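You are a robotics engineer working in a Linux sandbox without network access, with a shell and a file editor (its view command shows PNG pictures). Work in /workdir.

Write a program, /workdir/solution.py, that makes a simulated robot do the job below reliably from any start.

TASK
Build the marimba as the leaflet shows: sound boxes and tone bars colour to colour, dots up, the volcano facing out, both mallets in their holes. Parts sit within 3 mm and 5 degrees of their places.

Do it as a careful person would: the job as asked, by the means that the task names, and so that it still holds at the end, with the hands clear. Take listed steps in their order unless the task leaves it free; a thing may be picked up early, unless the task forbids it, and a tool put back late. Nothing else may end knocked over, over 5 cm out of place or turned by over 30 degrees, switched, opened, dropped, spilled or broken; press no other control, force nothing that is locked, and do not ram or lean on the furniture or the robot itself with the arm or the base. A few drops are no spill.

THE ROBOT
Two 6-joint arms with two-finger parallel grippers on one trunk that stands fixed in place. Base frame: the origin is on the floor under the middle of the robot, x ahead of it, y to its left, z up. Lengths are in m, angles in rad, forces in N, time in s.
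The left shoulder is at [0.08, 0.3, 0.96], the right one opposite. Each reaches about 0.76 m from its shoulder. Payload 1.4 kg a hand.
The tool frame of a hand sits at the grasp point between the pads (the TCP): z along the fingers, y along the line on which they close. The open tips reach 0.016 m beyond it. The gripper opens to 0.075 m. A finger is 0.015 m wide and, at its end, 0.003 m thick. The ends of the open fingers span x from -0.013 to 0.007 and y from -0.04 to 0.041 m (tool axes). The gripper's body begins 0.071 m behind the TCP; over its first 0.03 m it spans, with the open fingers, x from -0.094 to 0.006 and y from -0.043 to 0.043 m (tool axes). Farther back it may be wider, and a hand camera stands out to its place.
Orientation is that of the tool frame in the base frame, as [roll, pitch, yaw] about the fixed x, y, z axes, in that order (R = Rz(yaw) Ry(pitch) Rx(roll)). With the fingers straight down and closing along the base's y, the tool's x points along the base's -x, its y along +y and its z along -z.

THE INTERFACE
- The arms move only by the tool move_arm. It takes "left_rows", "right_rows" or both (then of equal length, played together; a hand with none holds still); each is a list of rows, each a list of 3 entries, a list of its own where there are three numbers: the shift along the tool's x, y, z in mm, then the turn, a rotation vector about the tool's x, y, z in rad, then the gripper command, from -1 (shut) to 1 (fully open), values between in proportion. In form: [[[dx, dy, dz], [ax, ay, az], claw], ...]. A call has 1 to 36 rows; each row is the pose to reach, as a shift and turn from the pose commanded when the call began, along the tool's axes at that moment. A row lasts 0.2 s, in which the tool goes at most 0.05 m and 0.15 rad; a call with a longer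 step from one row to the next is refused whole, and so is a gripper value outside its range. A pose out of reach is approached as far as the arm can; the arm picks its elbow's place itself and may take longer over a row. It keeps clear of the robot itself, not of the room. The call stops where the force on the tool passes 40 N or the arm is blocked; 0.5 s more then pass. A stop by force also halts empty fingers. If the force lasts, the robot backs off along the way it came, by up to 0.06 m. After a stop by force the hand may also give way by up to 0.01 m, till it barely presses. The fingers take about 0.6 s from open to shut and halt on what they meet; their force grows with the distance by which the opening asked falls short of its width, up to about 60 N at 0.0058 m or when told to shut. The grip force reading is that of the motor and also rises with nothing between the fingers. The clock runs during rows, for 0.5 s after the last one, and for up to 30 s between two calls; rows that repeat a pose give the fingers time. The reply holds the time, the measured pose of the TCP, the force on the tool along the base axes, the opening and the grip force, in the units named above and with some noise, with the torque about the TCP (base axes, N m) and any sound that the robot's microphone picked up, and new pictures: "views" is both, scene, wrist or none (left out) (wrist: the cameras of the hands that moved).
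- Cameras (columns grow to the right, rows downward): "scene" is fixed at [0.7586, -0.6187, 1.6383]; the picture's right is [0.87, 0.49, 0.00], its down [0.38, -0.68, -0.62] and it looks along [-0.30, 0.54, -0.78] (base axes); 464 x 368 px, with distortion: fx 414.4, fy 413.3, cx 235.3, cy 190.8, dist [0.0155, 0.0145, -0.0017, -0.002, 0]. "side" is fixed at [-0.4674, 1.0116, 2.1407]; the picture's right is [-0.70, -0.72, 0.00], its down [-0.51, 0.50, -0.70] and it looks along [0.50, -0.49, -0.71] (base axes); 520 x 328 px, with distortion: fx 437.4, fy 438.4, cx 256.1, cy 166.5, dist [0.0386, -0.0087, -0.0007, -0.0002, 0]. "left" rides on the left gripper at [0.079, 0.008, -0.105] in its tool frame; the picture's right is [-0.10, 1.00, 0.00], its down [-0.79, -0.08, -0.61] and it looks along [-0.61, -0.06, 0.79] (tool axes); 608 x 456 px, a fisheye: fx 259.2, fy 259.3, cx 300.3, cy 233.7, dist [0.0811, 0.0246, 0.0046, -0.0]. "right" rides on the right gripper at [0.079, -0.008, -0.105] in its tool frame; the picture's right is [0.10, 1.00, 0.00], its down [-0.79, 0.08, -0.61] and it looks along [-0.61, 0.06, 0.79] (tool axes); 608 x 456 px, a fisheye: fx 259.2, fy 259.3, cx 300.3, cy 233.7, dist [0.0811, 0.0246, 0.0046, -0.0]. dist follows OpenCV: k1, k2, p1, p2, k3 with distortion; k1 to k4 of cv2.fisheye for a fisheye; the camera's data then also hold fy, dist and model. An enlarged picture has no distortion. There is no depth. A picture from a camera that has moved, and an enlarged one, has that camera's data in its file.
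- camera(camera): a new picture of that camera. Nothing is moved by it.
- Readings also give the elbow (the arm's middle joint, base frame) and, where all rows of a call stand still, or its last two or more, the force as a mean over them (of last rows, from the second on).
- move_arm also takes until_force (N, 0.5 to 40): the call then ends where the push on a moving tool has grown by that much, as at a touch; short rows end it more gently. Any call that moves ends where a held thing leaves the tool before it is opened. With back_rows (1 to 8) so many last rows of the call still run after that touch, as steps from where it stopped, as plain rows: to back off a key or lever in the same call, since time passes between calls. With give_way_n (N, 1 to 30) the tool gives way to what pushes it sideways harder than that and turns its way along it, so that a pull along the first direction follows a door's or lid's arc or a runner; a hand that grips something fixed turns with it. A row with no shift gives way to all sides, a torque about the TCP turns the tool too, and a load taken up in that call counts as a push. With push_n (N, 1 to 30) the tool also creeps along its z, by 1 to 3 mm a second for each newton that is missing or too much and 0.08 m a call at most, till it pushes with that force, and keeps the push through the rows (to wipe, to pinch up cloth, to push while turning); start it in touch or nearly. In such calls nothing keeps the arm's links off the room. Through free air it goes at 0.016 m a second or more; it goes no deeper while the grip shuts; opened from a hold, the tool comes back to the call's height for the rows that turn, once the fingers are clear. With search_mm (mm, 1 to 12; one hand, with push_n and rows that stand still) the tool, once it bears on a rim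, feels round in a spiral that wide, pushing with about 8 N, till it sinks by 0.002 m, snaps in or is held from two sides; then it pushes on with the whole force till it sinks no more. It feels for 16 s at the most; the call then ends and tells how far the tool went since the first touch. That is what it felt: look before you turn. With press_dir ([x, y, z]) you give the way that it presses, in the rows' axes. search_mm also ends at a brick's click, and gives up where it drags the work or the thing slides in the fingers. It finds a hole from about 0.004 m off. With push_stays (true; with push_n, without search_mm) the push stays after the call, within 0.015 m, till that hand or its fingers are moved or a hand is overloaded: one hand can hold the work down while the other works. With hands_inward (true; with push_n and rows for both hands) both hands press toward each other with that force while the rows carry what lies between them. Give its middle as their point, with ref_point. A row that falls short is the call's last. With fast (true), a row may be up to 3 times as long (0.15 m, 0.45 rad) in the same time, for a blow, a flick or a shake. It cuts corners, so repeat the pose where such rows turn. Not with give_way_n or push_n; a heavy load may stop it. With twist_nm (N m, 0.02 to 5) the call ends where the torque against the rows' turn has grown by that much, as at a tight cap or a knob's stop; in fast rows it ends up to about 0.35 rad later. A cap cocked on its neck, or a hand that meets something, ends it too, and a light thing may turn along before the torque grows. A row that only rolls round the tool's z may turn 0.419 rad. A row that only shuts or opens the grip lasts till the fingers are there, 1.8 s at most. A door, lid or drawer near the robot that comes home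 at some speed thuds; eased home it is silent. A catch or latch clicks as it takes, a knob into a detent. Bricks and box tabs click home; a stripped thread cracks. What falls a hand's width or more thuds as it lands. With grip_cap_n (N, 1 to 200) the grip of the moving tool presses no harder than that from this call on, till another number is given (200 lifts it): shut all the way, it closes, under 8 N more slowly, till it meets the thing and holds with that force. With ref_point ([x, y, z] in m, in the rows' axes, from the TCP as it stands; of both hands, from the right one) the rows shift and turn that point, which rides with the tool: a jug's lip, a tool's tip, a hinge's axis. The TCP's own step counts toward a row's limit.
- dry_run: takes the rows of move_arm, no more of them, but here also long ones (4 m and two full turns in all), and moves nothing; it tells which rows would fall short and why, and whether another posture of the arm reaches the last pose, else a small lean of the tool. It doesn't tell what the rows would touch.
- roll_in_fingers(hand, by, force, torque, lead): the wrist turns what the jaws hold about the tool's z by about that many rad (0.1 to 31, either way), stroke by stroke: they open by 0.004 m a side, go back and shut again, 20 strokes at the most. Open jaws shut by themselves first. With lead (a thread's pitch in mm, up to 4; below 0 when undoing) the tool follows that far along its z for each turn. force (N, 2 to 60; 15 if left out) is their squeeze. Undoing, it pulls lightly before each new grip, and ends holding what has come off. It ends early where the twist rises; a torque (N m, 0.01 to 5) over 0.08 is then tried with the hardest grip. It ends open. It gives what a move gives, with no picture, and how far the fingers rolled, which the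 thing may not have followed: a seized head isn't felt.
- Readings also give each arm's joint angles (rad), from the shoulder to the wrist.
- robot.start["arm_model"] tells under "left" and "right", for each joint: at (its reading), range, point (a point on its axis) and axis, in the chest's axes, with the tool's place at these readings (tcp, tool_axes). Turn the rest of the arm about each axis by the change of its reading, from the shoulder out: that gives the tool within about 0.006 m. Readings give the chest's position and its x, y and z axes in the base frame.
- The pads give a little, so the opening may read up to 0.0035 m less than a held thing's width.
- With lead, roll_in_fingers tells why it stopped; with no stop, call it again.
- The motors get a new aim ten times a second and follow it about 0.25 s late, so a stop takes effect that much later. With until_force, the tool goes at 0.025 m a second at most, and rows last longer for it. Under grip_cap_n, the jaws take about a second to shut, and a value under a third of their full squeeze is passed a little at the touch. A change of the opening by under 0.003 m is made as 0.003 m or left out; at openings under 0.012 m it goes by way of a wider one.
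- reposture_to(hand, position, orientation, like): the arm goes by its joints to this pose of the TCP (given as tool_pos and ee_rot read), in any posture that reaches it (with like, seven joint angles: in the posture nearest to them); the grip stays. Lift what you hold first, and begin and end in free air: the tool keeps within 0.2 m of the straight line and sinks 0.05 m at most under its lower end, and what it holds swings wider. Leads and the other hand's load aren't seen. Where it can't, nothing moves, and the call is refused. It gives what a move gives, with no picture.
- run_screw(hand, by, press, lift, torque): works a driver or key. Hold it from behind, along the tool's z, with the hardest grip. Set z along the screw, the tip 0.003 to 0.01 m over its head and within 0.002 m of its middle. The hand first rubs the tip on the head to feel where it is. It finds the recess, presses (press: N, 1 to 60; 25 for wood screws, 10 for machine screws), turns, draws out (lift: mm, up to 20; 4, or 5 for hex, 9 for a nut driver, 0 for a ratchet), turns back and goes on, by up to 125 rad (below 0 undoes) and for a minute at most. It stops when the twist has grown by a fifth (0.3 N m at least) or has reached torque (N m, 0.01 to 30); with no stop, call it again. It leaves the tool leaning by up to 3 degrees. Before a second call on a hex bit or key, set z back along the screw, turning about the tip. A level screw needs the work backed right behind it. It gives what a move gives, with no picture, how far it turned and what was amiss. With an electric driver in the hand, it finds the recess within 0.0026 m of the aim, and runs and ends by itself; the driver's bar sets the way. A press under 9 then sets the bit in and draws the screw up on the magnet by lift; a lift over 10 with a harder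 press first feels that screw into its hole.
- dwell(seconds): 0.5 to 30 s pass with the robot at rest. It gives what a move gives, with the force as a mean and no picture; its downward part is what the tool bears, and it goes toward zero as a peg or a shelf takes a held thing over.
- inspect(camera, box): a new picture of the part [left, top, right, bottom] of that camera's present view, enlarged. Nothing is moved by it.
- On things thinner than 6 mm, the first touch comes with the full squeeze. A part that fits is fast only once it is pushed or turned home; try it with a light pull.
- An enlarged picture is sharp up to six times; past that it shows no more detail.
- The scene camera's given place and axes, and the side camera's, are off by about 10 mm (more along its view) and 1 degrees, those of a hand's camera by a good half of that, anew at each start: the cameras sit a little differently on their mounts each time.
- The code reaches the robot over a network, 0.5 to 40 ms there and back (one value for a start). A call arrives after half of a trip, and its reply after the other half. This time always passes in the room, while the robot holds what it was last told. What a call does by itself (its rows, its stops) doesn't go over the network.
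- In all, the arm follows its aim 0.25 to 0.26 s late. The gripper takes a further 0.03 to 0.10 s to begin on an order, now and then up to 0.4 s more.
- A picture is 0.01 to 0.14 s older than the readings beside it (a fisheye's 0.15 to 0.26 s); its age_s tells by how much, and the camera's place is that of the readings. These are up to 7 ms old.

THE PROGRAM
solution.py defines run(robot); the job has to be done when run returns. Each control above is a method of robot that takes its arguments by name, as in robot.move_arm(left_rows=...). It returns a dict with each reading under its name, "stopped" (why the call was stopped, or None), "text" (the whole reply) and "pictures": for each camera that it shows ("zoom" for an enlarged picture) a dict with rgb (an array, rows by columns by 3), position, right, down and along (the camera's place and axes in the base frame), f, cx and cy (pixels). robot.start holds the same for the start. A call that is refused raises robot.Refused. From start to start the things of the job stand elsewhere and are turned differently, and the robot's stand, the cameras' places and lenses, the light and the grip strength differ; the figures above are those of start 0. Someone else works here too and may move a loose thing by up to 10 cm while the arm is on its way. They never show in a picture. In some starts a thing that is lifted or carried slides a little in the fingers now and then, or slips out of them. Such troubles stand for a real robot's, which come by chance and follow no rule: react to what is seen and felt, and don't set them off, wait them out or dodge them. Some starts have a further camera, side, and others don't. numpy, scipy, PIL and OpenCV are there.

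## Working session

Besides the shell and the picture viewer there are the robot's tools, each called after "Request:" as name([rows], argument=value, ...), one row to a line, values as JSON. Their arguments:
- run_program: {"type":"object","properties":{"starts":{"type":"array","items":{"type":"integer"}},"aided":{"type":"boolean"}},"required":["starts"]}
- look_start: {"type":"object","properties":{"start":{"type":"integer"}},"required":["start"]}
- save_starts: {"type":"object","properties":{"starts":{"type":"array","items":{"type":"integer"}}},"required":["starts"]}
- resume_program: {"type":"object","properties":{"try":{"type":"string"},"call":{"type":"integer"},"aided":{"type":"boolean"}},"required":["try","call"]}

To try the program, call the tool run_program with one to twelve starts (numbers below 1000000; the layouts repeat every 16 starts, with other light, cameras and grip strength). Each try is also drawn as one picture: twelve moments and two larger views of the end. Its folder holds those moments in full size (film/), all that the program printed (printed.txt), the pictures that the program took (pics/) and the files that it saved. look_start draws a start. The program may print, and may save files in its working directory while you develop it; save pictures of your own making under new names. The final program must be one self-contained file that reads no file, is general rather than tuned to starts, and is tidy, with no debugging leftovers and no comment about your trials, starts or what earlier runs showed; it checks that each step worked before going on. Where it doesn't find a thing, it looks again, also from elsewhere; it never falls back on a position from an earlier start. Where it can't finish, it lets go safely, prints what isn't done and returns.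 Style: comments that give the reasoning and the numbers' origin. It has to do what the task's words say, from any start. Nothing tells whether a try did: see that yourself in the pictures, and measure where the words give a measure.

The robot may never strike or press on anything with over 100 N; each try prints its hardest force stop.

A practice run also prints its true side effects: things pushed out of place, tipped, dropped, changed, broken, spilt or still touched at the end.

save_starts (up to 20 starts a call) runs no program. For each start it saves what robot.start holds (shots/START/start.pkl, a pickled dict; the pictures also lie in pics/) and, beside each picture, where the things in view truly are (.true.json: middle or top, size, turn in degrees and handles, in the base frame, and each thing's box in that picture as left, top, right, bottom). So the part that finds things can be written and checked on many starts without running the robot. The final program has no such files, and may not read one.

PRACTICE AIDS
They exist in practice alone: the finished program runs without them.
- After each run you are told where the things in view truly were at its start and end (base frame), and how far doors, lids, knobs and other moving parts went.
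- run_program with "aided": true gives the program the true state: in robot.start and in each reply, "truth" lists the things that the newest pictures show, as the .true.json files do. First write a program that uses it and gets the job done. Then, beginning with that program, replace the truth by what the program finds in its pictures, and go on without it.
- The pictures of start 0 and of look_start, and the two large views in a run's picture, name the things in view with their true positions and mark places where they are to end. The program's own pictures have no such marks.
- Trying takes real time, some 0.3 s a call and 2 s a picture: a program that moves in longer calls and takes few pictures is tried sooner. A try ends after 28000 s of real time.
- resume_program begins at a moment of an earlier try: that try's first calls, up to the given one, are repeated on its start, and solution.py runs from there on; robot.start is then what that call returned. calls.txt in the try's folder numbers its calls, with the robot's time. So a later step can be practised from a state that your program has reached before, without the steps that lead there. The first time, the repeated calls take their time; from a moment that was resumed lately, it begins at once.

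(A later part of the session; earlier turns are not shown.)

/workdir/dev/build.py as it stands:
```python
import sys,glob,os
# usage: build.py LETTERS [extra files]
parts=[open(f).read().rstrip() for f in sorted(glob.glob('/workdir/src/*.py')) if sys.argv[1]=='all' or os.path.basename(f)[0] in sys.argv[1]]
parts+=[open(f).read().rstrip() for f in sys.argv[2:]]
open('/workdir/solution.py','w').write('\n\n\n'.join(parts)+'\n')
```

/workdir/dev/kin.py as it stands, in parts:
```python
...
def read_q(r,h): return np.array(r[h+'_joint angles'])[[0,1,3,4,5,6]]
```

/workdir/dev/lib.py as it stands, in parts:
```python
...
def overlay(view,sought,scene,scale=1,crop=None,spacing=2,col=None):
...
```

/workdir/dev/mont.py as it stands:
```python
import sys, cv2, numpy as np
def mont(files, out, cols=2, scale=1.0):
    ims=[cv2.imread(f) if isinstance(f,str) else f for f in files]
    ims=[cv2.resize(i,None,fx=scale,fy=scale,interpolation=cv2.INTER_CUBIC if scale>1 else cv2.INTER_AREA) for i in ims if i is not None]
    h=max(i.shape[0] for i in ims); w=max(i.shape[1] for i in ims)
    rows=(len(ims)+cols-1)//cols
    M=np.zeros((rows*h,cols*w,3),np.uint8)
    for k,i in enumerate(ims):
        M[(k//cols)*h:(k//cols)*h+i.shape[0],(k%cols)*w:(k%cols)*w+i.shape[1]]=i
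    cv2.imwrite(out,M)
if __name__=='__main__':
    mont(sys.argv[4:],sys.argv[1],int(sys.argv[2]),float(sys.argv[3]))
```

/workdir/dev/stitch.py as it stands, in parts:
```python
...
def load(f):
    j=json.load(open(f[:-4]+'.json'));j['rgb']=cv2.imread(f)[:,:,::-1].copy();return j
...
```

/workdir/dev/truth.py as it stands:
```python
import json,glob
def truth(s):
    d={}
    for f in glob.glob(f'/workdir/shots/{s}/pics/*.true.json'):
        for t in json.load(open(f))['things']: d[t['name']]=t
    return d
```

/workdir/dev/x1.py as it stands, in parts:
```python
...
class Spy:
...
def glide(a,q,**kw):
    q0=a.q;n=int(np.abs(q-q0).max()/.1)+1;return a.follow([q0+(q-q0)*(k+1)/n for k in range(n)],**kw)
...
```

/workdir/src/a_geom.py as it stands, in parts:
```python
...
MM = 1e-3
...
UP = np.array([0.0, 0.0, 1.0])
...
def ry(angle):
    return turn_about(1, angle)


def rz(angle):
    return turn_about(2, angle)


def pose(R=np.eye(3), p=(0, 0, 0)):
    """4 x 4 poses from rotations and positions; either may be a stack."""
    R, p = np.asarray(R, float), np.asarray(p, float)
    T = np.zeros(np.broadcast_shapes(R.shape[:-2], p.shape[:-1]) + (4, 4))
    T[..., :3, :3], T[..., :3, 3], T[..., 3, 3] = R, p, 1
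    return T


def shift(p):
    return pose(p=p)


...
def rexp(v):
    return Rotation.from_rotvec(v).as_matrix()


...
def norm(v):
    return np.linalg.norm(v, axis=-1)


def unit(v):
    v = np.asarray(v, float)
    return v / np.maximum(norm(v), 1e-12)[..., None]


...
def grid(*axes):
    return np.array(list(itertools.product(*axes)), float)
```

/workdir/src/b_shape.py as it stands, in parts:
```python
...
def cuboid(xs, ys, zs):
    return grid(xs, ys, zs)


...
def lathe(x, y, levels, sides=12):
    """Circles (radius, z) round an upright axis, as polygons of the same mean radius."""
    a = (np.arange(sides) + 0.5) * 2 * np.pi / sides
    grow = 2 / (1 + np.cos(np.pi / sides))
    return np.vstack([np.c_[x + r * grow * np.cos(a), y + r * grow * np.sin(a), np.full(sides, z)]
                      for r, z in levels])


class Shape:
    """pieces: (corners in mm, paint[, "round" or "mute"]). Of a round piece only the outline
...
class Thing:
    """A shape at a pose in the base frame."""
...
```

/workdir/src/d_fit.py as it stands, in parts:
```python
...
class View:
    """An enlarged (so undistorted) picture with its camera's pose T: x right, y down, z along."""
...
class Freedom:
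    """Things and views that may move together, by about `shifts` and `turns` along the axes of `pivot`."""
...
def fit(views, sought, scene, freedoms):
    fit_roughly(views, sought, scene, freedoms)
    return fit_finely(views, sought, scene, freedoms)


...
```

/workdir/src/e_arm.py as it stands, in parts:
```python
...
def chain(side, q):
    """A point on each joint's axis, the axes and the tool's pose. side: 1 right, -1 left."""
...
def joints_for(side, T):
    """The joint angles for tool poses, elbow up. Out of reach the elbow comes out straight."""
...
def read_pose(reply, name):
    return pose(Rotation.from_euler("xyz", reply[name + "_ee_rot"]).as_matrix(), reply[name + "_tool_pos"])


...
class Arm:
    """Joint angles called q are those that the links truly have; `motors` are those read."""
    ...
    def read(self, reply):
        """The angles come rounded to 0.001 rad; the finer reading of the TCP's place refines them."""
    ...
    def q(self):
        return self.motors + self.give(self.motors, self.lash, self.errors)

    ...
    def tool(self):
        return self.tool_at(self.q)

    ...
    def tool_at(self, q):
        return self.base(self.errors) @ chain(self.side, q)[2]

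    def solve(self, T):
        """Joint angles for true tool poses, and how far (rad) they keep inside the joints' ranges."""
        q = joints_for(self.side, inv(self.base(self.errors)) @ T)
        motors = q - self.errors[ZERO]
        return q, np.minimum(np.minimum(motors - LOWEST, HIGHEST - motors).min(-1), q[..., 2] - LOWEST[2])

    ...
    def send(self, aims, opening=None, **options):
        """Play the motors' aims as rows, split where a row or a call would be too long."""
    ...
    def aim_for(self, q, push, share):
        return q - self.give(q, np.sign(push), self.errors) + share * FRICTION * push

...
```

```bash
cd /workdir; ls runs; grep -v '^$' runs/007*/printed.txt | cut -c1-200
```

```text
002_start1
003_start9
004_start0
005_start13
005_start5
005_start8
005_start9
006_start13
006_start9
007_start10
big [-4.7  6.5 -4.9  1.3  9.3 20.1]
step [ -5.5   8.7 -13.7   7.8   9.   19.4]
    [-4.2  6.5 -4.1 -2.  -1.1  0. ] 2.74 lag [ -9.7  22.7 -20.2  17.6  13.3  11.9]
    [ 1.8 -2.3  7.7 -2.3 -2.1 -3. ] 1.76 lag [ -7.9  20.3 -12.5 -22.   12.4   8.9]
    [ 1.8  0.6 -0.7  7.   0.3 -3. ] 1.69 lag [  7.4 -13.6  13.5 -15.  -12.5 -15.9]
    [ 1.5 -0.2  1.3  4.3  0.6  3.5] 1.57 lag [  8.9  14.1 -12.9  21.6 -12.1 -12.4]
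    [-0.9 -0.2  0.5 -2.4  0.8  2.1] 0.68 lag [  8.   14.7  14.7  19.2 -12.   12.6]
step [-2.6 -3.2  7.2 -6.2  0.2 -2.5]
    [-2.6 -2.5  5.  -2.1  0.2 -2.5] 1.44 lag [ -8.4 -18.7  21.2 -21.7 -12.2 -16.9]
    [-2.1 -1.9  3.8 -0.7  0.4 -2.5] 1.31 lag [-10.5 -20.6  25.  -22.4 -11.8 -22.1]
    [  2.   -1.5 -12.5   7.6   0.4   7. ] 4.11 lag [ -8.5 -22.1  12.4 -14.1 -12.2 -15.1]
    [ 0.  -1.5  2.8 -5.   0.4  3.5] 0.64 lag [  4.9 -23.9 -11.4  12.2 -11.8  14. ]
    [-0.1 -1.1  2.8 -5.   1.1 -1.5] 0.72 lag [  4.8 -25.   17.1 -24.6 -11.1  12.5]
step [  4.   15.8 -20.3  12.2   2.4  -0.6]
    [ 2.8 12.5 -9.2  4.7  1.9 -0.7] 3.28 lag [  8.3  28.6 -25.4  24.2  16.3   9.4]
    [-1.6 -6.   6.6 -7.8 -0.7 -0.7] 1.31 lag [  6.7  22.6 -18.7  16.4  15.6   9.5]
    [-1.3 -3.9  2.5 -1.5 -3.5 -0.7] 1.1 lag [ -6.2 -18.2  16.7 -18.8  12.8   9.5]
    [-0.9 -3.4 -6.2  5.5 -2.6 -0.7] 3.03 lag [ -7.1 -21.5  10.5 -13.3 -15.3   9.5]
    [-0.9 -3.4 -4.1 -1.1 -2.6 -0.7] 2.83 lag [ -8.  -25.5 -18.3  16.2 -18.    9.5]
step [ -0.2 -33.6  50.1 -14.3   7.5  -2.6]
    [ -0.2 -16.4  -6.1   5.2  -0.6  -2.6] 8.66 lag [ -6.7 -32.6  10.  -14.3  13.8 -18.2]
    [ 0.4 -0.8 -3.3 -1.3 -1.  -0.2] 1.67 lag [ -5.6 -33.4 -17.5  16.   13.4 -18.4]
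    [ 0.4 -0.1  1.9 -1.3 -1.   5.8] 0.73 lag [ -5.7 -33.5 -15.7 -19.3  13.5 -12.4]
    [ 0.4  1.5  1.6  1.4 -4.1  0.4] 1.6 lag [ -5.5 -31.9  15.9 -17.8  10.4  10.9]
    [ 0.4  0.5 -1.5 -3.3  1.1  0.4] 1.16 lag [ -5.8  14.7  14.4  13.9 -11.7  12.9]
step [  4.  -12.2  27.6 -20.2   2.3   3.8]
    [ 2.3 -8.  -3.4  2.7  0.4  0.8] 4.43 lag [  7.8 -24.2  12.8 -16.8  14.9  12.7]
    [-0.6 -8.  -3.4  2.6  0.  -3.1] 4.34 lag [  7.2 -32.2 -17.8  19.8  14.5   8.8]
    [-0.6 -0.2 -1.9 -2.1  0.  -3.1] 1.2 lag [ -6.1 -32.4 -19.7  17.7  14.7 -15.3]
    [-0.2  0.4  3.5 -2.1 -0.7  3.2] 1.1 lag [ -6.4 -31.8 -16.2 -19.7  13.7 -12.1]
    [-0.1  2.6  3.   1.6 -1.2  3.2] 2.25 lag [ -6.2 -29.6  17.2 -18.1  13.3  18.4]
step [ -8.4 -22.7  36.6 -15.6  -5.7 -10.9]
    [ -0.5 -18.8   1.9  -1.2  -0.9  -4.5] 7.56 lag [ -6.  -35.   18.  -20.8 -15.3 -16.4]
    [-0.5  4.2 -1.9  3.1  0.2  2.5] 1.39 lag [ -6.8 -30.8  16.2 -17.7 -14.2 -13.9]
    [-0.5  2.   2.   1.   0.3  2.5] 1.59 lag [ -7.8  16.2 -12.2  18.3 -14.1  17.6]
    [-0.5  2.  -4.9 -0.5  0.3 -1.9] 1.33 lag [ -8.3  18.2   9.4  17.8 -14.3  15.7]
    [-0.5  0.5 -2.9 -7.2  0.3 -3.9] 2.54 lag [ -8.8  18.7 -17.2  11.1 -14.3  13.7]
step [  23.5   91.7 -155.7   57.6    8.1   17.7]
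    [ -0.5  12.7 -14.4   3.8   0.1   2.6] 2.67 lag [  5.1  28.9 -30.6  23.4  14.5  14.5]
    [ -0.5 -10.   19.  -12.5  -2.7   0.5] 0.91 lag [ -5.9  18.8 -11.6  10.9  11.7  15. ]
    [ 0.2 -6.3 -1.5 -1.7  0.8 -3.4] 3.3 lag [ -5.7 -20.5  12.8 -18.9 -11.9  11.1]
    [ 0.2 -6.3 10.4 -0.1  0.9 -3.4] 2.07 lag [ -5.7 -27.   -3.8 -19.1 -11.9 -15.5]
    [ 0.2 -5.3  1.9  5.3  1.2 -0.1] 2.39 lag [ -5.7 -32.3  16.2 -13.6 -11.5 -15.5]
step [-42.8  16.3 -53.6  29.9 -16.4 -40.8]
    [  2.8   9.7 -19.9   7.6  -4.2  -7.8] 2.79 lag [ -2.7  25.9 -36.   27.1 -18.7 -19.7]
    [ 2.8  6.1  0.9 -2.   6.3  3.3] 2.96 lag [  9.   32.  -35.2  25.1 -12.4 -16.4]
    [ -1.2 -10.9  -2.5  -1.1   4.4   2.9] 5.7 lag [  7.8  21.1  11.8 -18.3  17.2  13.4]
    [ -1.1 -10.9  -2.5   2.2  -2.3  -2.2] 5.48 lag [ -6.  -26.2 -17.  -16.2  14.9  11.2]
    [-0.4 -6.8 -3.3  1.  -0.5 -2.2] 3.92 lag [ -6.3 -33.  -21.8  18.2 -13.3 -14.2]
creep [-1.2 -1.8 -4.3  1.2 -0.3  0.1]
big [-0.9 -1.7  1.8 -0.4 -2.   7.8]
step [-2.   4.6  0.7 -5.3 -2.3  6.7]
    [-1.6 -1.1  0.6  2.1  2.9  1.6] 1.02 lag [ -7.1  15.1  17.9 -17.5 -11.6  13.5]
    [ 3.5 -0.9 -2.   2.1  2.9  1.6] 1.0 lag [ -3.6 -15.2  15.9  20.   17.2  13.5]
    [ 3.5  0.2 -2.1 -4.4 -2.1  1.6] 2.07 lag [  8.4 -15.  -17.9  15.6  15.1  13.5]
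    [-1.8  0.2 -1.6 -1.6 -1.4 -0.4] 1.03 lag [  6.6 -15.2 -19.5 -18.9 -14.1  11.5]
    [-1.8  0.8  3.6  5.  -1.2 -2.4] 2.24 lag [ -6.9 -14.4 -15.9 -13.9 -15.3   9.5]
step [ -1.4 -14.3  12.6   3.2   0.5  -2.3]
    [ -1.1 -12.5   3.6  -4.    1.   -2.3] 2.94 lag [ -6.7 -28.6  19.8  15.5 -14.4 -15.7]
    [ 0.2  5.7  0.3 -3.1  3.1 -1.9] 2.28 lag [ -6.4 -22.9  20.1 -20.3 -12.2 -17.6]
    [ 0.2 -0.7  0.3 -0.4  2.6  3.1] 0.28 lag [ -7.4  13.6  20.5 -20.8  15.4 -12.6]
step [ 1.9 -1.2  4.  -4.   3.   4.8]
    [ 1.6 -0.7 -4.7  0.2  2.1  4.8] 1.72 lag [  7.2 -16.8  11.4 -19.3  16.6  18.2]
    [ 1.3 -0.  -3.4  0.7 -3.6 -3.6] 1.47 lag [  8.5 -16.8 -17.6 -18.8  12.9  14.6]
    [-0.8  0.  -1.2  2.9 -3.6 -3.6] 0.72 lag [  7.6 -16.8 -18.8 -16.7 -16.3 -17.8]
    [-0.8  0.   0.3 -3.7  4.7  4.8] 1.43 lag [ -6.6 -17.5 -18.5  13.5 -11.6 -12.9]
    [ 0.3  0.   0.8 -2.1  3.4  4.8] 0.7 lag [ -6.2 -16.9 -17.9 -19.3  16.1  15.8]
step [  0.2  13.9 -20.6  11.   -1.8  -0.8]
    [ 0.2  4.2 -9.5  0.3 -1.8 -3.9] 2.37 lag [ -6.   20.4 -25.6  19.9 -16.5  12.3]
    [ 0.2  0.8 -2.1 -3.7 -0.8 -3.9] 1.22 lag [ -6.3  21.2 -27.7  15.8 -17.3 -17. ]
    [ 0.2 -6.3  7.7 -2.2  1.2  0.5] 1.43 lag [ -6.3  14.9 -20.  -19.5 -15.3 -16.5]
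    [ 0.9 -6.1  0.5  2.8  1.2  6.6] 1.95 lag [ -5.4 -20.4  14.8 -16.7  15.5 -10.4]
    [ 0.9 -4.8 -0.8 -3.6 -2.   3.1] 2.2 lag [  6.  -25.1  13.4  13.6  13.6  13.6]
step [ -2.2 -10.4   5.7  -1.2  -1.7  -0.7]
    [-2.2 -2.8  0.2  4.8 -0.5 -3.7] 1.6 lag [ -8.9 -19.   16.4 -14.7 -14.9   9.7]
    [ 1.9 -2.8 -0.6  2.4  1.4 -3.7] 1.21 lag [ -7.  -21.8  15.6  19.6 -13.  -14.8]
    [ 1.9 -1.5 -0.6 -3.2  1.4  0.6] 0.97 lag [  7.7 -23.3 -15.5  16.4  16.1 -14.2]
    [-1.   3.1 -0.6 -1.3 -1.8  0.6] 0.9 lag [  6.7 -20.2 -16.8 -18.6  14.3 -14.2]
    [-1.   2.4  1.4 -1.3 -1.8  0.6] 0.97 lag [ -6.9  16.7 -15.4 -21.5 -14.9 -14.2]
step [ -51.9   58.8 -121.7   76.1  -12.1  -50.9]
    [-0.8 -2.1 -2.1 -4.1 -0.  -4.8] 1.68 lag [ -6.3  14.  -18.3  15.5 -14.5 -16.7]
    [ 0.2 -1.3  5.2 -2.2  0.4 -0. ] 1.14 lag [ -6.1 -15.6 -13.  -19.5 -14.  -16.7]
    [ 0.2 -1.3 -0.5  6.5  0.5  2. ] 1.46 lag [ -6.4 -17.   13.7 -13.  -14.  -14.7]
    [ 0.2 -1.  -0.7 -3.6  0.5  2.1] 1.08 lag [ -6.2 -18.   13.5  13.7 -14.  -14.6]
    [ 0.2 -0.7 -0.7 -0.9  1.4  2.1] 0.51 lag [ -6.1 -18.7 -16.2 -18.2 -13.   14.2]
step [ 61.2   3.4  46.2 -66.7  14.8  63.8]
    [-2.9  3.4 -2.3 -1.9  0.7  4.5] 1.85 lag [  2.6  19.6  13.8 -21.5  15.2  16.4]
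    [-2.9 -3.2 -1.8  1.9 -6.4 -4.6] 1.96 lag [ -9.   16.3 -16.1 -19.6   8.   11.7]
    [-0.1 -3.2 -1.8 -1.4 -5.1 -4.6] 2.03 lag [ -9.1 -17.5 -18.6  15.8 -17.9 -16.7]
    [ 0.  -3.2  3.2 -1.6  1.8  0.9] 0.48 lag [ -9.  -20.7 -15.4 -21.2 -16.1 -15.8]
    [ 4.3 -2.   1.6  3.6  1.8  2.8] 1.95 lag [ -4.7 -22.8  15.9 -17.6  15.1 -13.8]
step [ 39.6 -40.2 -21.9  55.    6.3  39.1]
    [-2.4 -5.8 -1.1 -6.2 -0.9  3.1] 2.88 lag [  3.1 -22.  -17.3  13.3  13.6  15. ]
    [ 0.6 -5.   1.6 -3.5 -0.9 -0.9] 1.33 lag [ -4.3 -27.  -15.7 -20.8  15.8  14.1]
    [ 0.6  5.   1.6  1.6 -4.4 -6. ] 2.05 lag [ -5.3 -22.   16.8 -19.2  10.    9. ]
    [ 0.6  3.5 -1.   1.  -2.8 -6. ] 0.86 lag [ -6.1  17.7  15.8  18.3 -15.6 -20. ]
    [ 0.6 -2.  -0.5 -2.5 -2.   2.4] 1.29 lag [ -5.9  15.7 -14.8  15.8 -17.6 -17.6]
creep [-0.1 -1.  -2.  -0.7 -1.8  0.1]
big [ -1.1  19.9 -27.4   6.4   6.1 -11.7]
step [ -7.6  56.  -98.1  40.3   2.7 -17.3]
    [-2.1 15.7 -9.1 18.2 -3.2 -4.4] 8.13 lag [ -7.6  31.8 -25.3  37.7  11.2 -16.3]
    [  0.2  -3.7   3.8 -16.6  -1.3   1.7] 3.78 lag [ -7.4  28.1 -21.4  21.1 -14.  -14.6]
    [  0.3  -7.8  11.8 -16.6  -1.3   1.7] 2.69 lag [ -7.3 -24.   27.7 -35.  -15.4 -14.8]
    [  2.2  -8.  -33.3  18.9   5.7   4.6] 14.41 lag [ -5.4 -34.   -5.6 -16.1  -9.8 -11.6]
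    [ 1.5 -2.3 -7.8 12.8  3.7  4.6] 3.32 lag [  6.4 -36.3 -22.1  30.1  16.4  15.7]
step [  8.6 -42.4 118.1 -52.7   2.6   9.6]
    [  2.  -10.4 -37.1  11.1  -0.5   0.7] 17.99 lag [  7.5 -26.6 -21.   -8.4  14.   12.6]
    [ 1.4 -8.5  2.1 -0.6 -0.5  0.6] 4.17 lag [  8.9 -35.1 -12.1  16.7  14.1  12.5]
    [ 0.4 -6.1 -3.9 -4.  -0.8  0.6] 5.39 lag [  9.4 -41.2  10.3  13.2  13.7  12.5]
    [-2.2  3.  14.4  0.4 -0.8  0.5] 7.34 lag [  7.2 -38.1   0.2 -16.8  14.   12.4]
    [-2.2  2.8  1.7  6.5 -2.8  0.5] 3.51 lag [ -7.2  17.   15.9 -10.8  11.7  12.6]
step [-2.2 -4.   5.8 -1.2 -2.3 -0.8]
    [ -0.6  -4.  -12.6  -0.1   2.8  -0.8] 7.11 lag [ -6.2 -22.    3.6 -19.7 -11.7  12.5]
    [-0.5 -0.5 35.3  5.2  2.8 -0.8] 14.05 lag [ -6.7 -22.5  21.  -14.4  16.5  12.5]
    [ -0.4  -2.9 -13.3   2.6  -1.3  -0.8] 6.13 lag [ -7.  -27.4   1.   19.8  15.2  12.5]
    [-0.4 -1.2 -5.1  0.5 -1.3 -0.8] 2.49 lag [ -7.7 -28.6 -19.4  20.3 -16.9  12.5]
    [ -0.3  -0.6  39.4 -15.2  -0.3  -0.8] 12.14 lag [ -8.  -29.2  20.    4.6 -17.2  12.6]
step [  6.   37.7 -66.4  14.1   7.1   3.2]
    [  2.9  23.6 -10.3  11.2   4.2   2.2] 10.89 lag [  8.5  39.7 -26.4  30.7  18.6  14.1]
    [-2.5 -6.3 -1.5 -0.5 -4.8 -2.7] 4.0 lag [  6.   33.4 -27.9  30.2  13.8  11.4]
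    [ -1.2 -12.4  59.5 -31.4  -1.9  -2.7] 10.55 lag [ -6.  -28.7  31.7  -0.7 -14.6 -13.8]
    [ -0.8 -13.   -0.7 -15.6   4.   -0.4] 10.02 lag [ -6.9 -43.7  13.6 -32.8 -10.6 -14.2]
    [-0.3 -5.8 44.  -1.3  1.1 -0.4] 13.28 lag [ -7.1 -49.5  29.7 -34.1  13.9 -14.1]
step [ 0.9 -3.8  2.6 18.5  1.6  2.4]
    [  0.3   2.    8.  -16.8  -2.7   0.9] 3.45 lag [  5.9 -14.2  25.7   2.8  11.8  12.8]
    [ -0.1  -3.5 -18.4  -7.7   0.5  -1. ] 10.1 lag [  5.7  10.8   7.4 -25.  -12.2  10.9]
    [-0.2  4.1 32.9  5.1  0.5 -1. ] 15.33 lag [  5.6 -10.2  18.6 -19.9 -12.2  11. ]
    [-0.3 -1.3  9.8 -5.3  0.5 -1. ] 2.1 lag [  5.6  13.   24.   12.  -12.2  10.9]
    [ -0.7  -3.4 -22.   -0.2   0.7  -1. ] 10.14 lag [  5.2 -19.7   2.1 -17.4 -12.   11. ]
step [ -9.8 -66.1 134.2 -71.9  -4.1  -9.1]
    [ -3.3 -21.5 -13.1   1.9  -2.1  -3.8] 16.57 lag [ -8.8 -37.6   3.  -17.7 -16.6 -15.7]
    [ 3.3  5.  -3.9  1.7  4.9  3.1] 1.84 lag [ -5.5 -32.6 -18.2  18.9 -11.7 -12.6]
    [ 2.7  5.2 -8.4  3.4  3.8  2.9] 1.13 lag [  7.5  21.4 -28.2  24.7  16.6  13.4]
    [ 2.7  5.2 -8.4  3.4  3.8  2.9] 1.14 lag [ 10.2  28.6 -37.2  30.4  20.4  16.3]
    [ -1.9  -4.1  25.5 -13.   -3.4  -2. ] 5.68 lag [  8.3  24.6 -11.7  17.4  17.   14.3]
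step [ -28.   225.  -486.9  234.5  -17.1  -24.9]
    [ -2.2  28.5 -51.7  28.    0.1  -2.5] 5.47 lag [ -7.7  44.7 -67.9  47.6 -14.4 -14.4]
    [  0.2  46.3 -87.1  44.    0.8  -0.6] 6.09 lag [  -7.4   93.  -156.6   94.   -13.6  -15. ]
    [   0.4   41.1 -187.4   61.8    0.8   -0.6] 38.77 lag [  -7.3  134.  -345.5  158.2  -14.6  -15.1]
    [   0.4  187.7 -330.4  175.     1.1   -0.6] 14.88 lag [   5.5  323.7 -677.5  335.6  -13.4  -15. ]
    [   0.2  297.8 -672.4  325.     1.2    1.4] 49.09 lag [    5.7   623.4 -1351.6   663.1   -13.3   -13. ]
step [  39.3  326.3 -722.4  409.5   21.3   35.1]
    [  2.9  23.  -27.7  21.8   3.1   3.9] 5.08 lag [  8.5  39.2 -43.8  41.4  17.6  15.8]
    [-1.   1.8  1.6 -1.9 -3.2 -1.3] 1.53 lag [  7.5  41.  -42.2  39.5  14.4  14.5]
    [ -0.9 -17.7   5.7  -4.6  -3.2  -3.4] 7.96 lag [ -5.8  23.3  21.6 -24.3 -17.6  12.3]
    [ -0.6 -17.5 -22.1   4.6   2.   -3.4] 17.24 lag [ -6.5 -31.8  -0.5 -19.7 -15.6 -15.4]
    [  0.4  -5.7 -12.5   4.6   2.   -1.8] 7.28 lag [ -6.  -37.5 -26.7  22.6  17.1 -17.2]
creep [ 0.8 -3.   0.9  0.6  0.7  0.1]
(array([ 0.5,  0.3,  1.2,  1.2,  0.9, -0.9]), np.float64(0.3182522510617587))
1.5707963267948966 0.12 0.16518521473187997 [ 0.2 -1.3 -0.7] chest axes: [[1.0, 0.0, 0.0], [0.0, 1.0, 0.0], [0.0, 0.0, 1.0]] 744
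1.5707963267948966 0.06 0.2898809705891756 [-1.2  1.  -0.2] chest axes: [[1.0, 0.0, 0.0], [0.0, 1.0, 0.0], [0.0, 0.0, 1.0]] 751
1.5707963267948966 0.04 0.3182522510617587 [  2.2 -11.8   1.3] chest axes: [[1.0, 0.0, 0.0], [0.0, 1.0, 0.0], [0.0, 0.0, 1.0]] 753
1.5707963267948966 0.03 0.3297736722857505 [  3.5 -16.1   1.2] chest axes: [[1.0, 0.0, 0.0], [0.0, 1.0, 0.0], [0.0, 0.0, 1.0]] 752
0 0.12 0.13605114774513116 [-0.5 -0.9 -0.7] chest axes: [[1.0, 0.0, 0.0], [0.0, 1.0, 0.0], [0.0, 0.0, 1.0]] 747
0 0.06 0.27148329532646787 [-1.7 -0.3  0.9] chest axes: [[1.0, 0.0, 0.0], [0.0, 1.0, 0.0], [0.0, 0.0, 1.0]] 748
0 0.04 0.30531198666651616 [-1.6 -0.8  0.6] chest axes: [[1.0, 0.0, 0.0], [0.0, 1.0, 0.0], [0.0, 0.0, 1.0]] 747
0 0.03 0.3198418723113374 [ 0.9 -7.3  1. ] chest axes: [[1.0, 0.0, 0.0], [0.0, 1.0, 0.0], [0.0, 0.0, 1.0]] 745
0 0.02 0.3327021473100886 [  0.9 -12.8   0.2] chest axes: [[1.0, 0.0, 0.0], [0.0, 1.0, 0.0], [0.0, 0.0, 1.0]] 743
0 0.01 0.3438255681985327 [  2.9 -17.8  -1.1] chest axes: [[1.0, 0.0, 0.0], [0.0, 1.0, 0.0], [0.0, 0.0, 1.0]] 746
0 0 0.3531347641582123 [  4.7 -21.9  -2.4] chest axes: [[1.0, 0.0, 0.0], [0.0, 1.0, 0.0], [0.0, 0.0, 1.0]] 748
0 -0.01 0.3605373437851045 [  5.8 -26.3  -3. ] chest axes: [[1.0, 0.0, 0.0], [0.0, 1.0, 0.0], [0.0, 0.0, 1.0]] 751
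 167 162.20710730552673 199.7
```

```bash
cd /workdir && cat > dev/m4.py <<'E'
from lib import *
log=pickle.load(open(sys.argv[1],'rb'))
st=pickle.load(open('shots/10/start.pkl','rb'))
C={h:read_pose(st,h) for h in('left','right')};rows=[]
class Rb: start=st
A={h:Arm(Rb,h) for h in C};C={h:chain(A[h].side,A[h].aim)[2] for h in C}
for n,kw,r,dt in log:
    for h in C:
        if h+'_rows' in kw:
            d,w,_=kw[h+'_rows'][-1];C[h]=C[h]@pose(rexp(w),np.array(d)*MM);a=A[h];a.read(r);P,ax,T=chain(a.side,a.motors)
            F=np.array(r.get(h+'_mean force',r[h+'_force']));M=np.array(r[h+'_moment']);tau=-(np.cross(ax,T[:3,3]-P)@F+ax@M)
            rows.append((h,a.motors.copy(),joints_for(a.side,C[h])-a.motors,tau,dt,len(kw[h+'_rows']),r['t']))
lag=np.array([r[2] for r in rows]);tau=np.array([r[3] for r in rows]);q=np.array([r[1] for r in rows])
m=(q[:,2]>.9)&(np.abs(lag).max(1)<.04)
k=[]
for j in range(6):
    c=np.polyfit(lag[m,j],tau[m,j],1);k.append(c[0]);print(j,c,np.std(tau[m,j]-np.polyval(c,lag[m,j]))/abs(c[0])*1000)
k=np.array(k)
for i in list(range(4,16))+list(range(103,122)): print(i,q[i,1:4].round(3),lag[i,1:4]*1000,tau[i,1:4]/k[1:4]*1000)
print([(r[5],round(r[4],2),round(r[6]-p[6],2)) for p,r in zip(rows[1:14],rows[2:])])
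E
python dev/m4.py runs/007_start10/log.pkl
```

```text
0 [24.8  -0.06] 19.29765267062219
1 [-13.33  -0.29] 73.83179800448677
2 [100.37   0.19] 9.325818165121316
3 [-7.24  0.03] 204.9966568204984
4 [2.3  0.01] 79.45731891389016
5 [ 4.98 -0.01] 28.546851035583035
4 [0.61 0.98 1.21] [ 20.35 -12.54 -21.98] [ 86.9  -27.82 355.03]
5 [0.6  0.99 1.2 ] [-13.63  13.54 -15.  ] [ -71.3    18.18 -198.57]
6 [0.6  0.99 1.2 ] [ 14.06 -12.9   21.6 ] [ 39.43 -11.7  135.81]
7 [0.6  0.99 1.21] [14.67 14.73 19.17] [ -91.17   13.06 -106.43]
8 [0.6  0.99 1.21] [ 13.66  16.68 -21.64] [-25.08   2.59  -1.62]
9 [0.6  0.99 1.2 ] [-18.7   21.18 -21.7 ] [ -85.47   22.04 -244.31]
10 [0.6  0.99 1.2 ] [-20.65  24.95 -22.39] [-114.53   25.04 -256.73]
11 [0.6  1.01 1.19] [-22.12  12.43 -14.06] [ -96.9    25.48 -284.81]
12 [0.6  0.99 1.21] [-23.89 -11.43  12.25] [106.41 -14.39  93.47]
13 [0.6  1.   1.21] [-24.99  17.12 -24.58] [-27.82   7.85 -91.34]
14 [0.6  1.   1.19] [-24.96  13.56 -13.32] [-111.9    28.72 -319.52]
15 [0.6  0.99 1.2 ] [ 28.61 -25.36  24.24] [ 95.45 -28.4  338.96]
103 [0.94 0.56 1.11] [-34.04  -5.63 -16.15] [ -54.53   19.34 -313.96]
104 [0.94 0.54 1.12] [-36.33 -22.07  30.05] [  44.89    7.99 -226.19]
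105 [0.92 0.51 1.14] [-23.5   -4.72  22.02] [169.69 -17.63 137.01]
106 [0.89 0.67 1.08] [-26.56 -20.99  -8.4 ] [176.92 -21.22 181.18]
107 [0.89 0.63 1.09] [-35.06 -12.13  16.68] [  62.05    2.51 -127.63]
108 [0.89 0.64 1.09] [-41.18  10.31  13.22] [-106.77   32.09 -478.41]
109 [0.88 0.61 1.09] [-38.14   0.2  -16.85] [127.79 -13.64 105.8 ]
110 [0.88 0.63 1.08] [ 17.01  15.92 -10.75] [ 12.51  -7.95 136.74]
111 [0.88 0.64 1.09] [17.42 11.72 21.84] [ -83.8    11.99 -127.16]
112 [0.88 0.65 1.08] [-22.03   3.59 -19.7 ] [ -68.33   22.96 -342.44]
113 [0.88 0.6  1.08] [-22.54  21.02 -14.37] [ 32.79  -0.2  -38.75]
114 [0.88 0.65 1.08] [-27.41   0.95  19.84] [ -86.45   23.53 -339.7 ]
115 [0.88 0.64 1.08] [-28.64 -19.39  20.34] [114.63 -13.7  112.45]
116 [0.88 0.6  1.1 ] [-29.25  19.98   4.64] [ -90.71   21.96 -314.68]
117 [0.88 0.64 1.09] [-32.39  10.92 -27.92] [-128.99   29.56 -395.44]
118 [0.89 0.59 1.1 ] [ 39.74 -26.41  30.7 ] [ 62.21 -21.48 339.97]
119 [0.92 0.58 1.11] [ 33.43 -27.87  30.23] [213.74 -40.82 531.19]
120 [0.93 0.52 1.14] [-28.7   31.68  -0.65] [ -27.29   10.58 -184.41]
121 [0.93 0.58 1.12] [-43.69  13.56 -32.83] [ -94.82   26.01 -389.59]
[(13, 2.48, 3.1), (2, 1.38, 0.9), (2, 0.65, 0.9), (2, 0.71, 1.0), (2, 0.64, 0.9), (2, 0.66, 1.0), (2, 0.65, 0.9), (2, 1.19, 0.9), (2, 0.69, 0.9), (2, 0.64, 0.9), (2, 0.66, 0.9), (2, 0.63, 0.9), (2, 0.63, 1.0)]
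```

```bash
cd /workdir && sed -n '1,/^def run/p' dev/x1.py | head -n -1 > dev/spy.py && cat > dev/x2.py <<'E'
def run(robot):
    robot=Spy(robot);L,R=Arm(robot,'left'),Arm(robot,'right');t0=time.time();out={}
    fx=robot.start['truth'][0]['centre'][0];home=np.array([-.3,0,1.4,1.4,1.57,0])
    for a in (L,R):
        glide(a,a.solve(shift((0,0,1.02-a.tool[2,3]))@a.tool)[0]);glide(a,home)
    qs=[[-.2,.9,.62,.9,1.7,-.5],[-.2,.6,1.0,1.2,1.57,0],[-.2,.2,1.6,1.0,1.3,1.]]
    if abs(fx-.536)<.002:
        for q0 in qs[:2]:
            q0=np.array(q0);glide(L,q0)
            for j in (2,1):
                L.send([q0]*3);rec=[]
                for d in list(range(0,60,6))+list(range(60,-60,-6))+list(range(-60,1,6)):
                    aim=q0.copy();aim[j]+=d/1000;L.send([aim]);rec.append((d,*(L.motors-q0)*1000))
                out[q0[2],j]=np.array(rec)
    else:
        for q0 in qs:
            q0=np.array(q0);glide(L,q0);T=L.tool_at(q0);rec=[]
            for n,h in((4,.02),(2,.02),(8,.02)):
                way=L.solve(shift(np.outer(np.linspace(h,0,n+1),UP))@T)[0];sg=np.where(way[-1]>=way[0],1,-1)
                back=way-np.outer(np.linspace(1,0,n+1),np.maximum(.016-np.abs(way[-1]-way[0]),0)*sg)
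                corr=np.zeros(6)
                for k in range(7):
                    L.send([L.aim_for(back[0],-sg,1)]*2+[L.aim_for(q,sg,1)+corr for q in list(back)+[back[-1]]])
                    rec.append((n,k,*(L.q-q0)*1000,*(L.tool[:3,3]-T[:3,3])*1000))
                    if k>=2: corr+=(q0-L.q)*.8
                for k in range(1,5):
                    q=L.solve(shift((0,0,-.003*k))@T)[0];L.send([L.aim_for(q,sg,1)+corr]);rec.append((n,-k,*(L.q-q)*1000,*(L.tool[:3,3]-L.tool_at(q)[:3,3])*1000))
            out[q0[2]]=np.array(rec)
    pickle.dump(out,open('out.pkl','wb'));pickle.dump(robot.log,open('log.pkl','wb'))
    print(t0,time.time())
E
python dev/build.py abde dev/spy.py dev/x2.py
```

```text
(no output)
```

Request:
run_program(starts=[10,3], aided=true)

```text
start 10: the program ran to its end; ended at 134 s after 174 calls; force stops 0; side effects: none; picture: runs/008_start10/film.png
truly, at the start (base frame, m): marimba frame middle [0.536, 0.009, 0.82], turned -90.0 degrees; red sound box middle [0.379, 0.189, 0.773], turned 173.0 degrees; red dotted tone bar middle [0.537, 0.414, 0.746], turned 1.0 degrees; orange sound box middle [0.325, 0.085, 0.804], turned -90.0 degrees; orange dotted tone bar middle [0.461, -0.338, 0.746], turned 159.0 degrees; yellow sound box middle [0.397, -0.029, 0.754], turned 77.0 degrees; yellow dotted tone bar middle [0.292, 0.409, 0.746], turned 1.0 degrees; green sound box middle [0.391, 0.291, 0.754], turned -61.0 degrees; green dotted tone bar middle [0.373, -0.336, 0.746], turned 4.0 degrees; teal sound box middle [0.248, 0.049, 0.754], turned 87.0 degrees; teal dotted tone bar middle [0.485, 0.362, 0.746], turned 176.0 degrees; blue sound box middle [0.254, -0.137, 0.754], turned -107.0 degrees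; blue dotted tone bar middle [0.597, -0.323, 0.746], turned 171.0 degrees; purple sound box middle [0.266, 0.218, 0.754], turned -91.0 degrees; purple dotted tone bar middle [0.301, -0.411, 0.746], turned 162.0 degrees; pink sound box middle [0.389, -0.101, 0.767], turned 17.0 degrees
truly, at the end (base frame, m): marimba frame middle [0.536, 0.009, 0.82], turned -90.0 degrees; red sound box middle [0.379, 0.189, 0.773], turned 173.0 degrees; red dotted tone bar middle [0.537, 0.414, 0.746], turned 1.0 degrees; orange sound box middle [0.325, 0.085, 0.804], turned -90.0 degrees; orange dotted tone bar middle [0.461, -0.338, 0.746], turned 159.0 degrees; yellow sound box middle [0.397, -0.029, 0.754], turned 77.0 degrees; yellow dotted tone bar middle [0.292, 0.409, 0.746], turned 1.0 degrees; green sound box middle [0.391, 0.291, 0.754], turned -61.0 degrees; green dotted tone bar middle [0.373, -0.336, 0.746], turned 4.0 degrees; teal sound box middle [0.248, 0.049, 0.754], turned 87.0 degrees; teal dotted tone bar middle [0.485, 0.362, 0.746], turned 176.0 degrees; blue sound box middle [0.254, -0.137, 0.754], turned -107.0 degrees; blue dotted tone bar middle [0.597, -0.323, 0.746], turned 171.0 degrees; purple sound box middle [0.266, 0.218, 0.754], turned -91.0 degrees; purple dotted tone bar middle [0.301, -0.411, 0.746], turned 162.0 degrees; pink sound box middle [0.389, -0.101, 0.767], turned 17.0 degrees
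1798301289.3227308 1798301477.425125

start 3: the program ran to its end; ended at 183 s after 106 calls; force stops 0; side effects: none; picture: runs/008_start3/film.png
truly, at the start (base frame, m): marimba frame middle [0.52, 0.101, 0.82], turned -90.0 degrees; red sound box middle [0.266, 0.24, 0.754], turned -94.0 degrees; red dotted tone bar middle [0.687, 0.306, 0.746], turned -1.0 degrees; orange sound box middle [0.269, 0.139, 0.797], turned 24.0 degrees; orange dotted tone bar middle [0.439, -0.272, 0.746], turned 6.0 degrees; yellow sound box middle [0.266, -0.087, 0.758], turned -10.0 degrees; yellow dotted tone bar middle [0.284, 0.512, 0.746], turned -1.0 degrees; green sound box middle [0.391, 0.311, 0.754], turned 70.0 degrees; green dotted tone bar middle [0.371, -0.23, 0.746], turned -7.0 degrees; teal sound box middle [0.257, 0.065, 0.754], turned 87.0 degrees; teal dotted tone bar middle [0.459, 0.482, 0.746], turned -9.0 degrees; blue sound box middle [0.388, -0.003, 0.754], turned 60.0 degrees; blue dotted tone bar middle [0.579, -0.346, 0.746], turned -48.0 degrees; purple sound box middle [0.391, 0.133, 0.754], turned -96.0 degrees; purple dotted tone bar middle [0.283, -0.225, 0.746], turned -2.0 degrees; pink sound box middle [0.344, 0.393, 0.758], turned 47.0 degrees
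truly, at the end (base frame, m): marimba frame middle [0.52, 0.101, 0.82], turned -90.0 degrees; red sound box middle [0.266, 0.24, 0.754], turned -94.0 degrees; red dotted tone bar middle [0.687, 0.306, 0.746], turned -1.0 degrees; orange sound box middle [0.269, 0.139, 0.797], turned 24.0 degrees; orange dotted tone bar middle [0.439, -0.272, 0.746], turned 6.0 degrees; yellow sound box middle [0.266, -0.087, 0.758], turned -10.0 degrees; yellow dotted tone bar middle [0.284, 0.512, 0.746], turned -1.0 degrees; green sound box middle [0.391, 0.311, 0.754], turned 70.0 degrees; green dotted tone bar middle [0.371, -0.23, 0.746], turned -7.0 degrees; teal sound box middle [0.257, 0.065, 0.754], turned 87.0 degrees; teal dotted tone bar middle [0.459, 0.482, 0.746], turned -9.0 degrees; blue sound box middle [0.388, -0.003, 0.754], turned 60.0 degrees; blue dotted tone bar middle [0.579, -0.346, 0.746], turned -48.0 degrees; purple sound box middle [0.391, 0.133, 0.754], turned -96.0 degrees; purple dotted tone bar middle [0.283, -0.225, 0.746], turned -2.0 degrees; pink sound box middle [0.344, 0.393, 0.758], turned 47.0 degrees
1798301289.542575 1798301527.6645281
```

```bash
cd /workdir; python - <<'E'
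import pickle,numpy as np,cv2
o=pickle.load(open('runs/008_start10/out.pkl','rb'))
for k,r in o.items():
    print(k);
    for j in (0,2,3,4): print(' '.join(f'{x:4.0f}' for x in r[:,j]))
o=pickle.load(open('runs/008_start3/out.pkl','rb'))
for k,r in o.items():
    print(k)
    for n in(4,2,8): print(n,' '.join('('+','.join(f'{x:.1f}' for x in row[-3:])+')' for row in r[r[:,0]==n]))
E
```

```text
(np.float64(0.62), 2)
   0    6   12   18   24   30   36   42   48   54   60   54   48   42   36   30   24   18   12    6    0   -6  -12  -18  -24  -30  -36  -42  -48  -54  -60  -54  -48  -42  -36  -30  -24  -18  -12   -6    0
  -2   -3    0    0    0    0    1    1    2    3    2    2    1    1    1    0    1    0   -0   -1   -3   -3   -4   -2   -3   -3   -3   -6   -3   -8   -8   -6   -4   -5   -3   -3   -1   -1   -1   -3   -0
 -17  -11    5    5    8   24   25   31   40   59   62   58   54   51   33   34   22   22   22  -13  -11  -11   -9  -16  -15  -32  -42  -31  -45  -41  -58  -63  -49  -35  -39  -37  -34  -23  -20  -13   -0
  15   15   16   17   16   16   17   15   15   11    9    8    8    8    8    8    8    8    8    6    4    5    2    5    3    3    4    0    3   -1   -1    1    3    1    4    3    4    4    4    4    6
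(np.float64(0.62), 1)
   0    6   12   18   24   30   36   42   48   54   60   54   48   42   36   30   24   18   12    6    0   -6  -12  -18  -24  -30  -36  -42  -48  -54  -60  -54  -48  -42  -36  -30  -24  -18  -12   -6    0
  -0   -1   -0   -1    2    1   14   18   18   24   31   38   40   41   38   38   40   40   39   40   39   38   35   28   25   23   13   12    1    0  -12  -18  -18  -17  -18  -17  -17  -18  -17  -18  -17
  -0    3    6    8   -6    7    8    7   17   17   17   -4  -13  -13   -6  -16  -21  -34  -25  -20  -18  -17  -14  -14  -11  -11  -13  -11  -14  -14  -16   -0   -0   -2    1   -0    0    2    2    2    1
   6    4    4    2    4    2    2    3   -1   -2   -0   -3    1    2    0    1    4    9    9   11   11   10   11   11    9   10   11   10   11   11   13   12   12   13   11   11   11   11   10    9    9
(np.float64(1.0), 2)
   0    6   12   18   24   30   36   42   48   54   60   54   48   42   36   30   24   18   12    6    0   -6  -12  -18  -24  -30  -36  -42  -48  -54  -60  -54  -48  -42  -36  -30  -24  -18  -12   -6    0
  18   17   18   18   18   18   18   18   18   18   18   18   18   19   19   18   18   18   18   18   16   17   16   16   17   16   16   16   16   15   15   15   15   16   16   16   15   16   15   15   16
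   4    4    3    3    9   12   23   23   35   35   47   47   47   45   45   45   38   33   31    9   10   -0   -0   -5  -14  -16  -17  -33  -37  -40  -45  -45  -45  -45  -45  -46  -33  -34  -17  -16  -17
  -8   -8   -7   -6   -7   -6   -7   -6   -7   -7   -7   -7   -7   -6   -6   -6   -6   -6   -6   -6   -7   -6   -6   -7   -6   -8   -7   -8   -8   -8   -8   -8   -8   -8   -8   -7   -7   -6   -6   -6   -6
(np.float64(1.0), 1)
   0    6   12   18   24   30   36   42   48   54   60   54   48   42   36   30   24   18   12    6    0   -6  -12  -18  -24  -30  -36  -42  -48  -54  -60  -54  -48  -42  -36  -30  -24  -18  -12   -6    0
  15   15   15   15   16   16   16   17   28   34   34   34   36   35   35   35   35   35   35   34   34   34   33   28   20   18    9    3    2  -15  -15  -15  -15  -15  -15  -15  -14  -14  -14  -14  -14
 -16   -5   -4   -3   -3   -2    0   -2   -0   -2   -0   -0   -1   -1   -2   -2   -3   -3   -3   -3   -4   -5   -5   -6   -5   -5   -7   -7   -7   -7   -7   -8   -7   -7   -7   -7   -7   -7   -5   -5   -5
  -6   -6   -7   -8   -7   -8   -8   -7   -8   -7   -8   -8   -7   -7   -6   -6   -6   -6   -6   -6   -6   -6   -5   -5   -4   -4   -4   -4   -4   -4   -4   -4   -4   -4   -4   -4   -4   -4   -6   -6   -6
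0.62
4 (0.4,-2.8,-10.4) (0.6,-2.0,-12.2) (-1.2,-1.5,-11.3) (1.3,-0.2,-2.7) (-0.7,-0.6,-1.4) (0.2,-0.4,0.8) (0.5,-0.3,0.1) (-1.4,-0.7,-2.3) (-0.4,-0.5,-1.4) (-1.2,-0.6,-3.4) (-1.0,-0.6,-4.2)
2 (-2.0,-2.6,-12.5) (-1.8,-2.6,-13.2) (-0.0,-2.2,-13.0) (-0.1,-1.0,-4.4) (0.6,-0.5,-3.2) (-2.0,0.1,1.3) (1.5,1.3,6.4) (-0.9,1.1,-0.3) (-0.5,1.2,-1.6) (-0.9,1.1,-3.6) (-2.1,0.9,-3.1)
8 (-1.6,0.8,-13.6) (-0.6,-0.1,-13.5) (-1.3,0.2,-14.8) (-0.3,0.4,-3.4) (0.0,0.5,-0.2) (0.4,0.5,1.1) (-0.7,-1.0,-0.3) (-0.2,-1.0,2.4) (0.6,-0.9,5.7) (-0.5,-1.1,-0.7) (0.1,-1.0,0.1)
1.0
4 (-0.6,-0.7,-1.6) (-0.3,-0.6,-4.4) (-0.7,-0.4,-6.6) (-0.8,-0.4,-2.5) (0.1,-0.3,1.1) (-0.1,-0.3,-1.5) (1.0,0.5,1.8) (-1.3,0.0,-1.2) (-1.2,0.0,-1.2) (-2.1,-0.1,-1.6) (-1.4,-0.0,-1.5)
2 (-1.9,0.2,-7.6) (-1.8,0.3,-8.7) (-1.2,-1.1,-7.6) (-1.3,-1.0,-2.3) (0.9,-0.2,-0.6) (-0.2,-0.1,-1.7) (0.3,-0.1,2.1) (-1.3,-0.4,1.3) (-0.6,-0.3,1.7) (-1.4,-0.4,-0.2) (-0.6,-0.3,0.1)
8 (-1.0,-1.0,-4.4) (-0.2,-0.7,-1.1) (-1.4,-0.9,-7.3) (-0.1,0.4,-2.8) (0.2,0.6,0.3) (0.1,0.6,1.2) (-0.5,-0.3,-2.3) (-0.4,-0.3,0.8) (-0.3,-0.3,3.8) (-1.8,-0.8,0.3) (-0.1,-0.5,2.4)
1.6
4 (-1.5,0.0,-4.2) (-0.6,-0.9,-1.8) (-1.4,-0.8,-3.8) (-0.5,1.1,-1.2) (0.3,0.3,0.1) (-0.4,0.2,-1.0) (-0.1,0.3,0.7) (0.2,0.5,1.7) (-0.4,0.3,0.9) (0.2,0.4,2.3) (0.7,0.5,2.7)
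2 (-0.2,-0.5,-2.5) (-0.5,-0.1,-1.5) (-1.2,-0.3,-3.3) (-0.3,0.3,-1.1) (-0.3,-0.3,-0.8) (-0.2,-0.1,-0.8) (0.9,0.1,2.0) (-1.0,-0.3,0.1) (0.4,0.2,2.4) (-0.6,-0.0,0.4) (-0.8,-0.0,-0.2)
8 (-1.3,-0.1,-1.1) (-2.5,-0.1,-4.5) (-2.1,-0.0,-4.0) (0.5,0.5,-1.1) (0.3,-0.4,0.5) (-0.2,-0.6,0.2) (-0.3,0.5,-0.3) (-0.5,1.1,0.1) (-0.3,1.1,0.2) (0.4,1.1,1.6) (0.8,1.1,3.1)
```

```bash
cd /workdir
cat > dev/m5.py <<'E'
from m1 import *
def rod(a,b,r,sides=10):
    a,b=np.array(a,float),np.array(b,float);z=unit(b-a);x=unit(np.cross(z,[.3,.5,.8]));return lathe(0,0,[(r,0),(r,norm(b-a))],sides)@np.array([x,np.cross(z,x),z])+a
def sl(z,x0,x1,y0,y1): return grid((x0,x1),(y0,y1),(z,))
LV=[(16,-4,6.5,0,3),(-11,-31,6.5,0,8),(-29,-49.5,6.5,1,16.5),(-44,-97,6.3,3,24),(-60,-97,6,5,27)]
def finger(s): return Shape([(np.vstack([sl(*a),sl(*b)])*[1,s,1],'robot') for a,b in zip(LV,LV[1:])])
HAND=Shape([(cuboid((-94,6),(-42,42),(-83,-60)),'robot'),(rod((-44,0,-83),(-44,0,-200),29),'robot','round'),(rod((-15,0,-115),(87,0,-115),4),'robot','round'),(cuboid((76,98),(-19,19),(-126,-104)),'robot')])
WR=Shape([(rod((0,-36,74),(0,36,74),33),'robot','round'),(rod((30,0,0),(105,0,0),31),'robot','round'),(cuboid((0,70),(-32,32),(20,74)),'robot')])
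FORE=Shape([(rod((0,-38,0),(0,38,0),36),'robot','round'),(cuboid((-90,-30),(-28,28),(0,230)),'robot')])
UPA=Shape([(rod((0,-42,0),(0,42,0),36),'robot','round'),(cuboid((-28,28),(-30,30),(0,264)),'robot')])
BODY=Shape([(cuboid((-100,140),(-400,400),(850,893)),'robot'),(rod((0,0,0),(0,0,850),55),'robot','round'),(rod((-50,0,893),(-50,0,1500),20),'robot','round')])
def robot_things(side,q,w):
    P,A,T=chain(side,q);pan=rz(side*q[0])
    return [Thing('hand',HAND,T),Thing('f',finger(1),T@shift((0,w/2,0))),Thing('f',finger(-1),T@shift((0,-w/2,0))),Thing('w',WR,pose(pan@ry(q[1:4].sum()-np.pi),P[4])),Thing('fo',FORE,pose(pan@ry(q[1]+q[2]),P[2])),Thing('u',UPA,pose(pan@ry(q[1]),P[1]))]
if __name__=='__main__':
    import kin
    ims=[]
    for s in(9,13):
        log=pickle.load(open(f'runs/006_start{s}/log.pkl','rb'));r=None;k=0
        for e in log:
            if 'right_tool_pos' in e['r']: r=e['r']
            if e['tag']=='zoom_scene' and e['pics']['zoom']['f']<1500:
                v=View(e['pics']['zoom']);th=robot_things(1,kin.read_q(r,'right'),r['right_width'])
                f=Freedom([v],th[0].T,.012,.01);fit([v],th[:3],th,[f])
                v.raw=((v.raw/255.)**.6*255).astype(np.uint8);ims.append(overlay(v,th,th,1.3,col=(0,255,0)))
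    print(len(ims));ims=(ims+[ims[0]*0]*9)[:9];cv2.imwrite('v/a.png',np.vstack([np.hstack(ims[i:i+3]) for i in (0,3,6)]))
E
python dev/m5.py
```

```text
9
```

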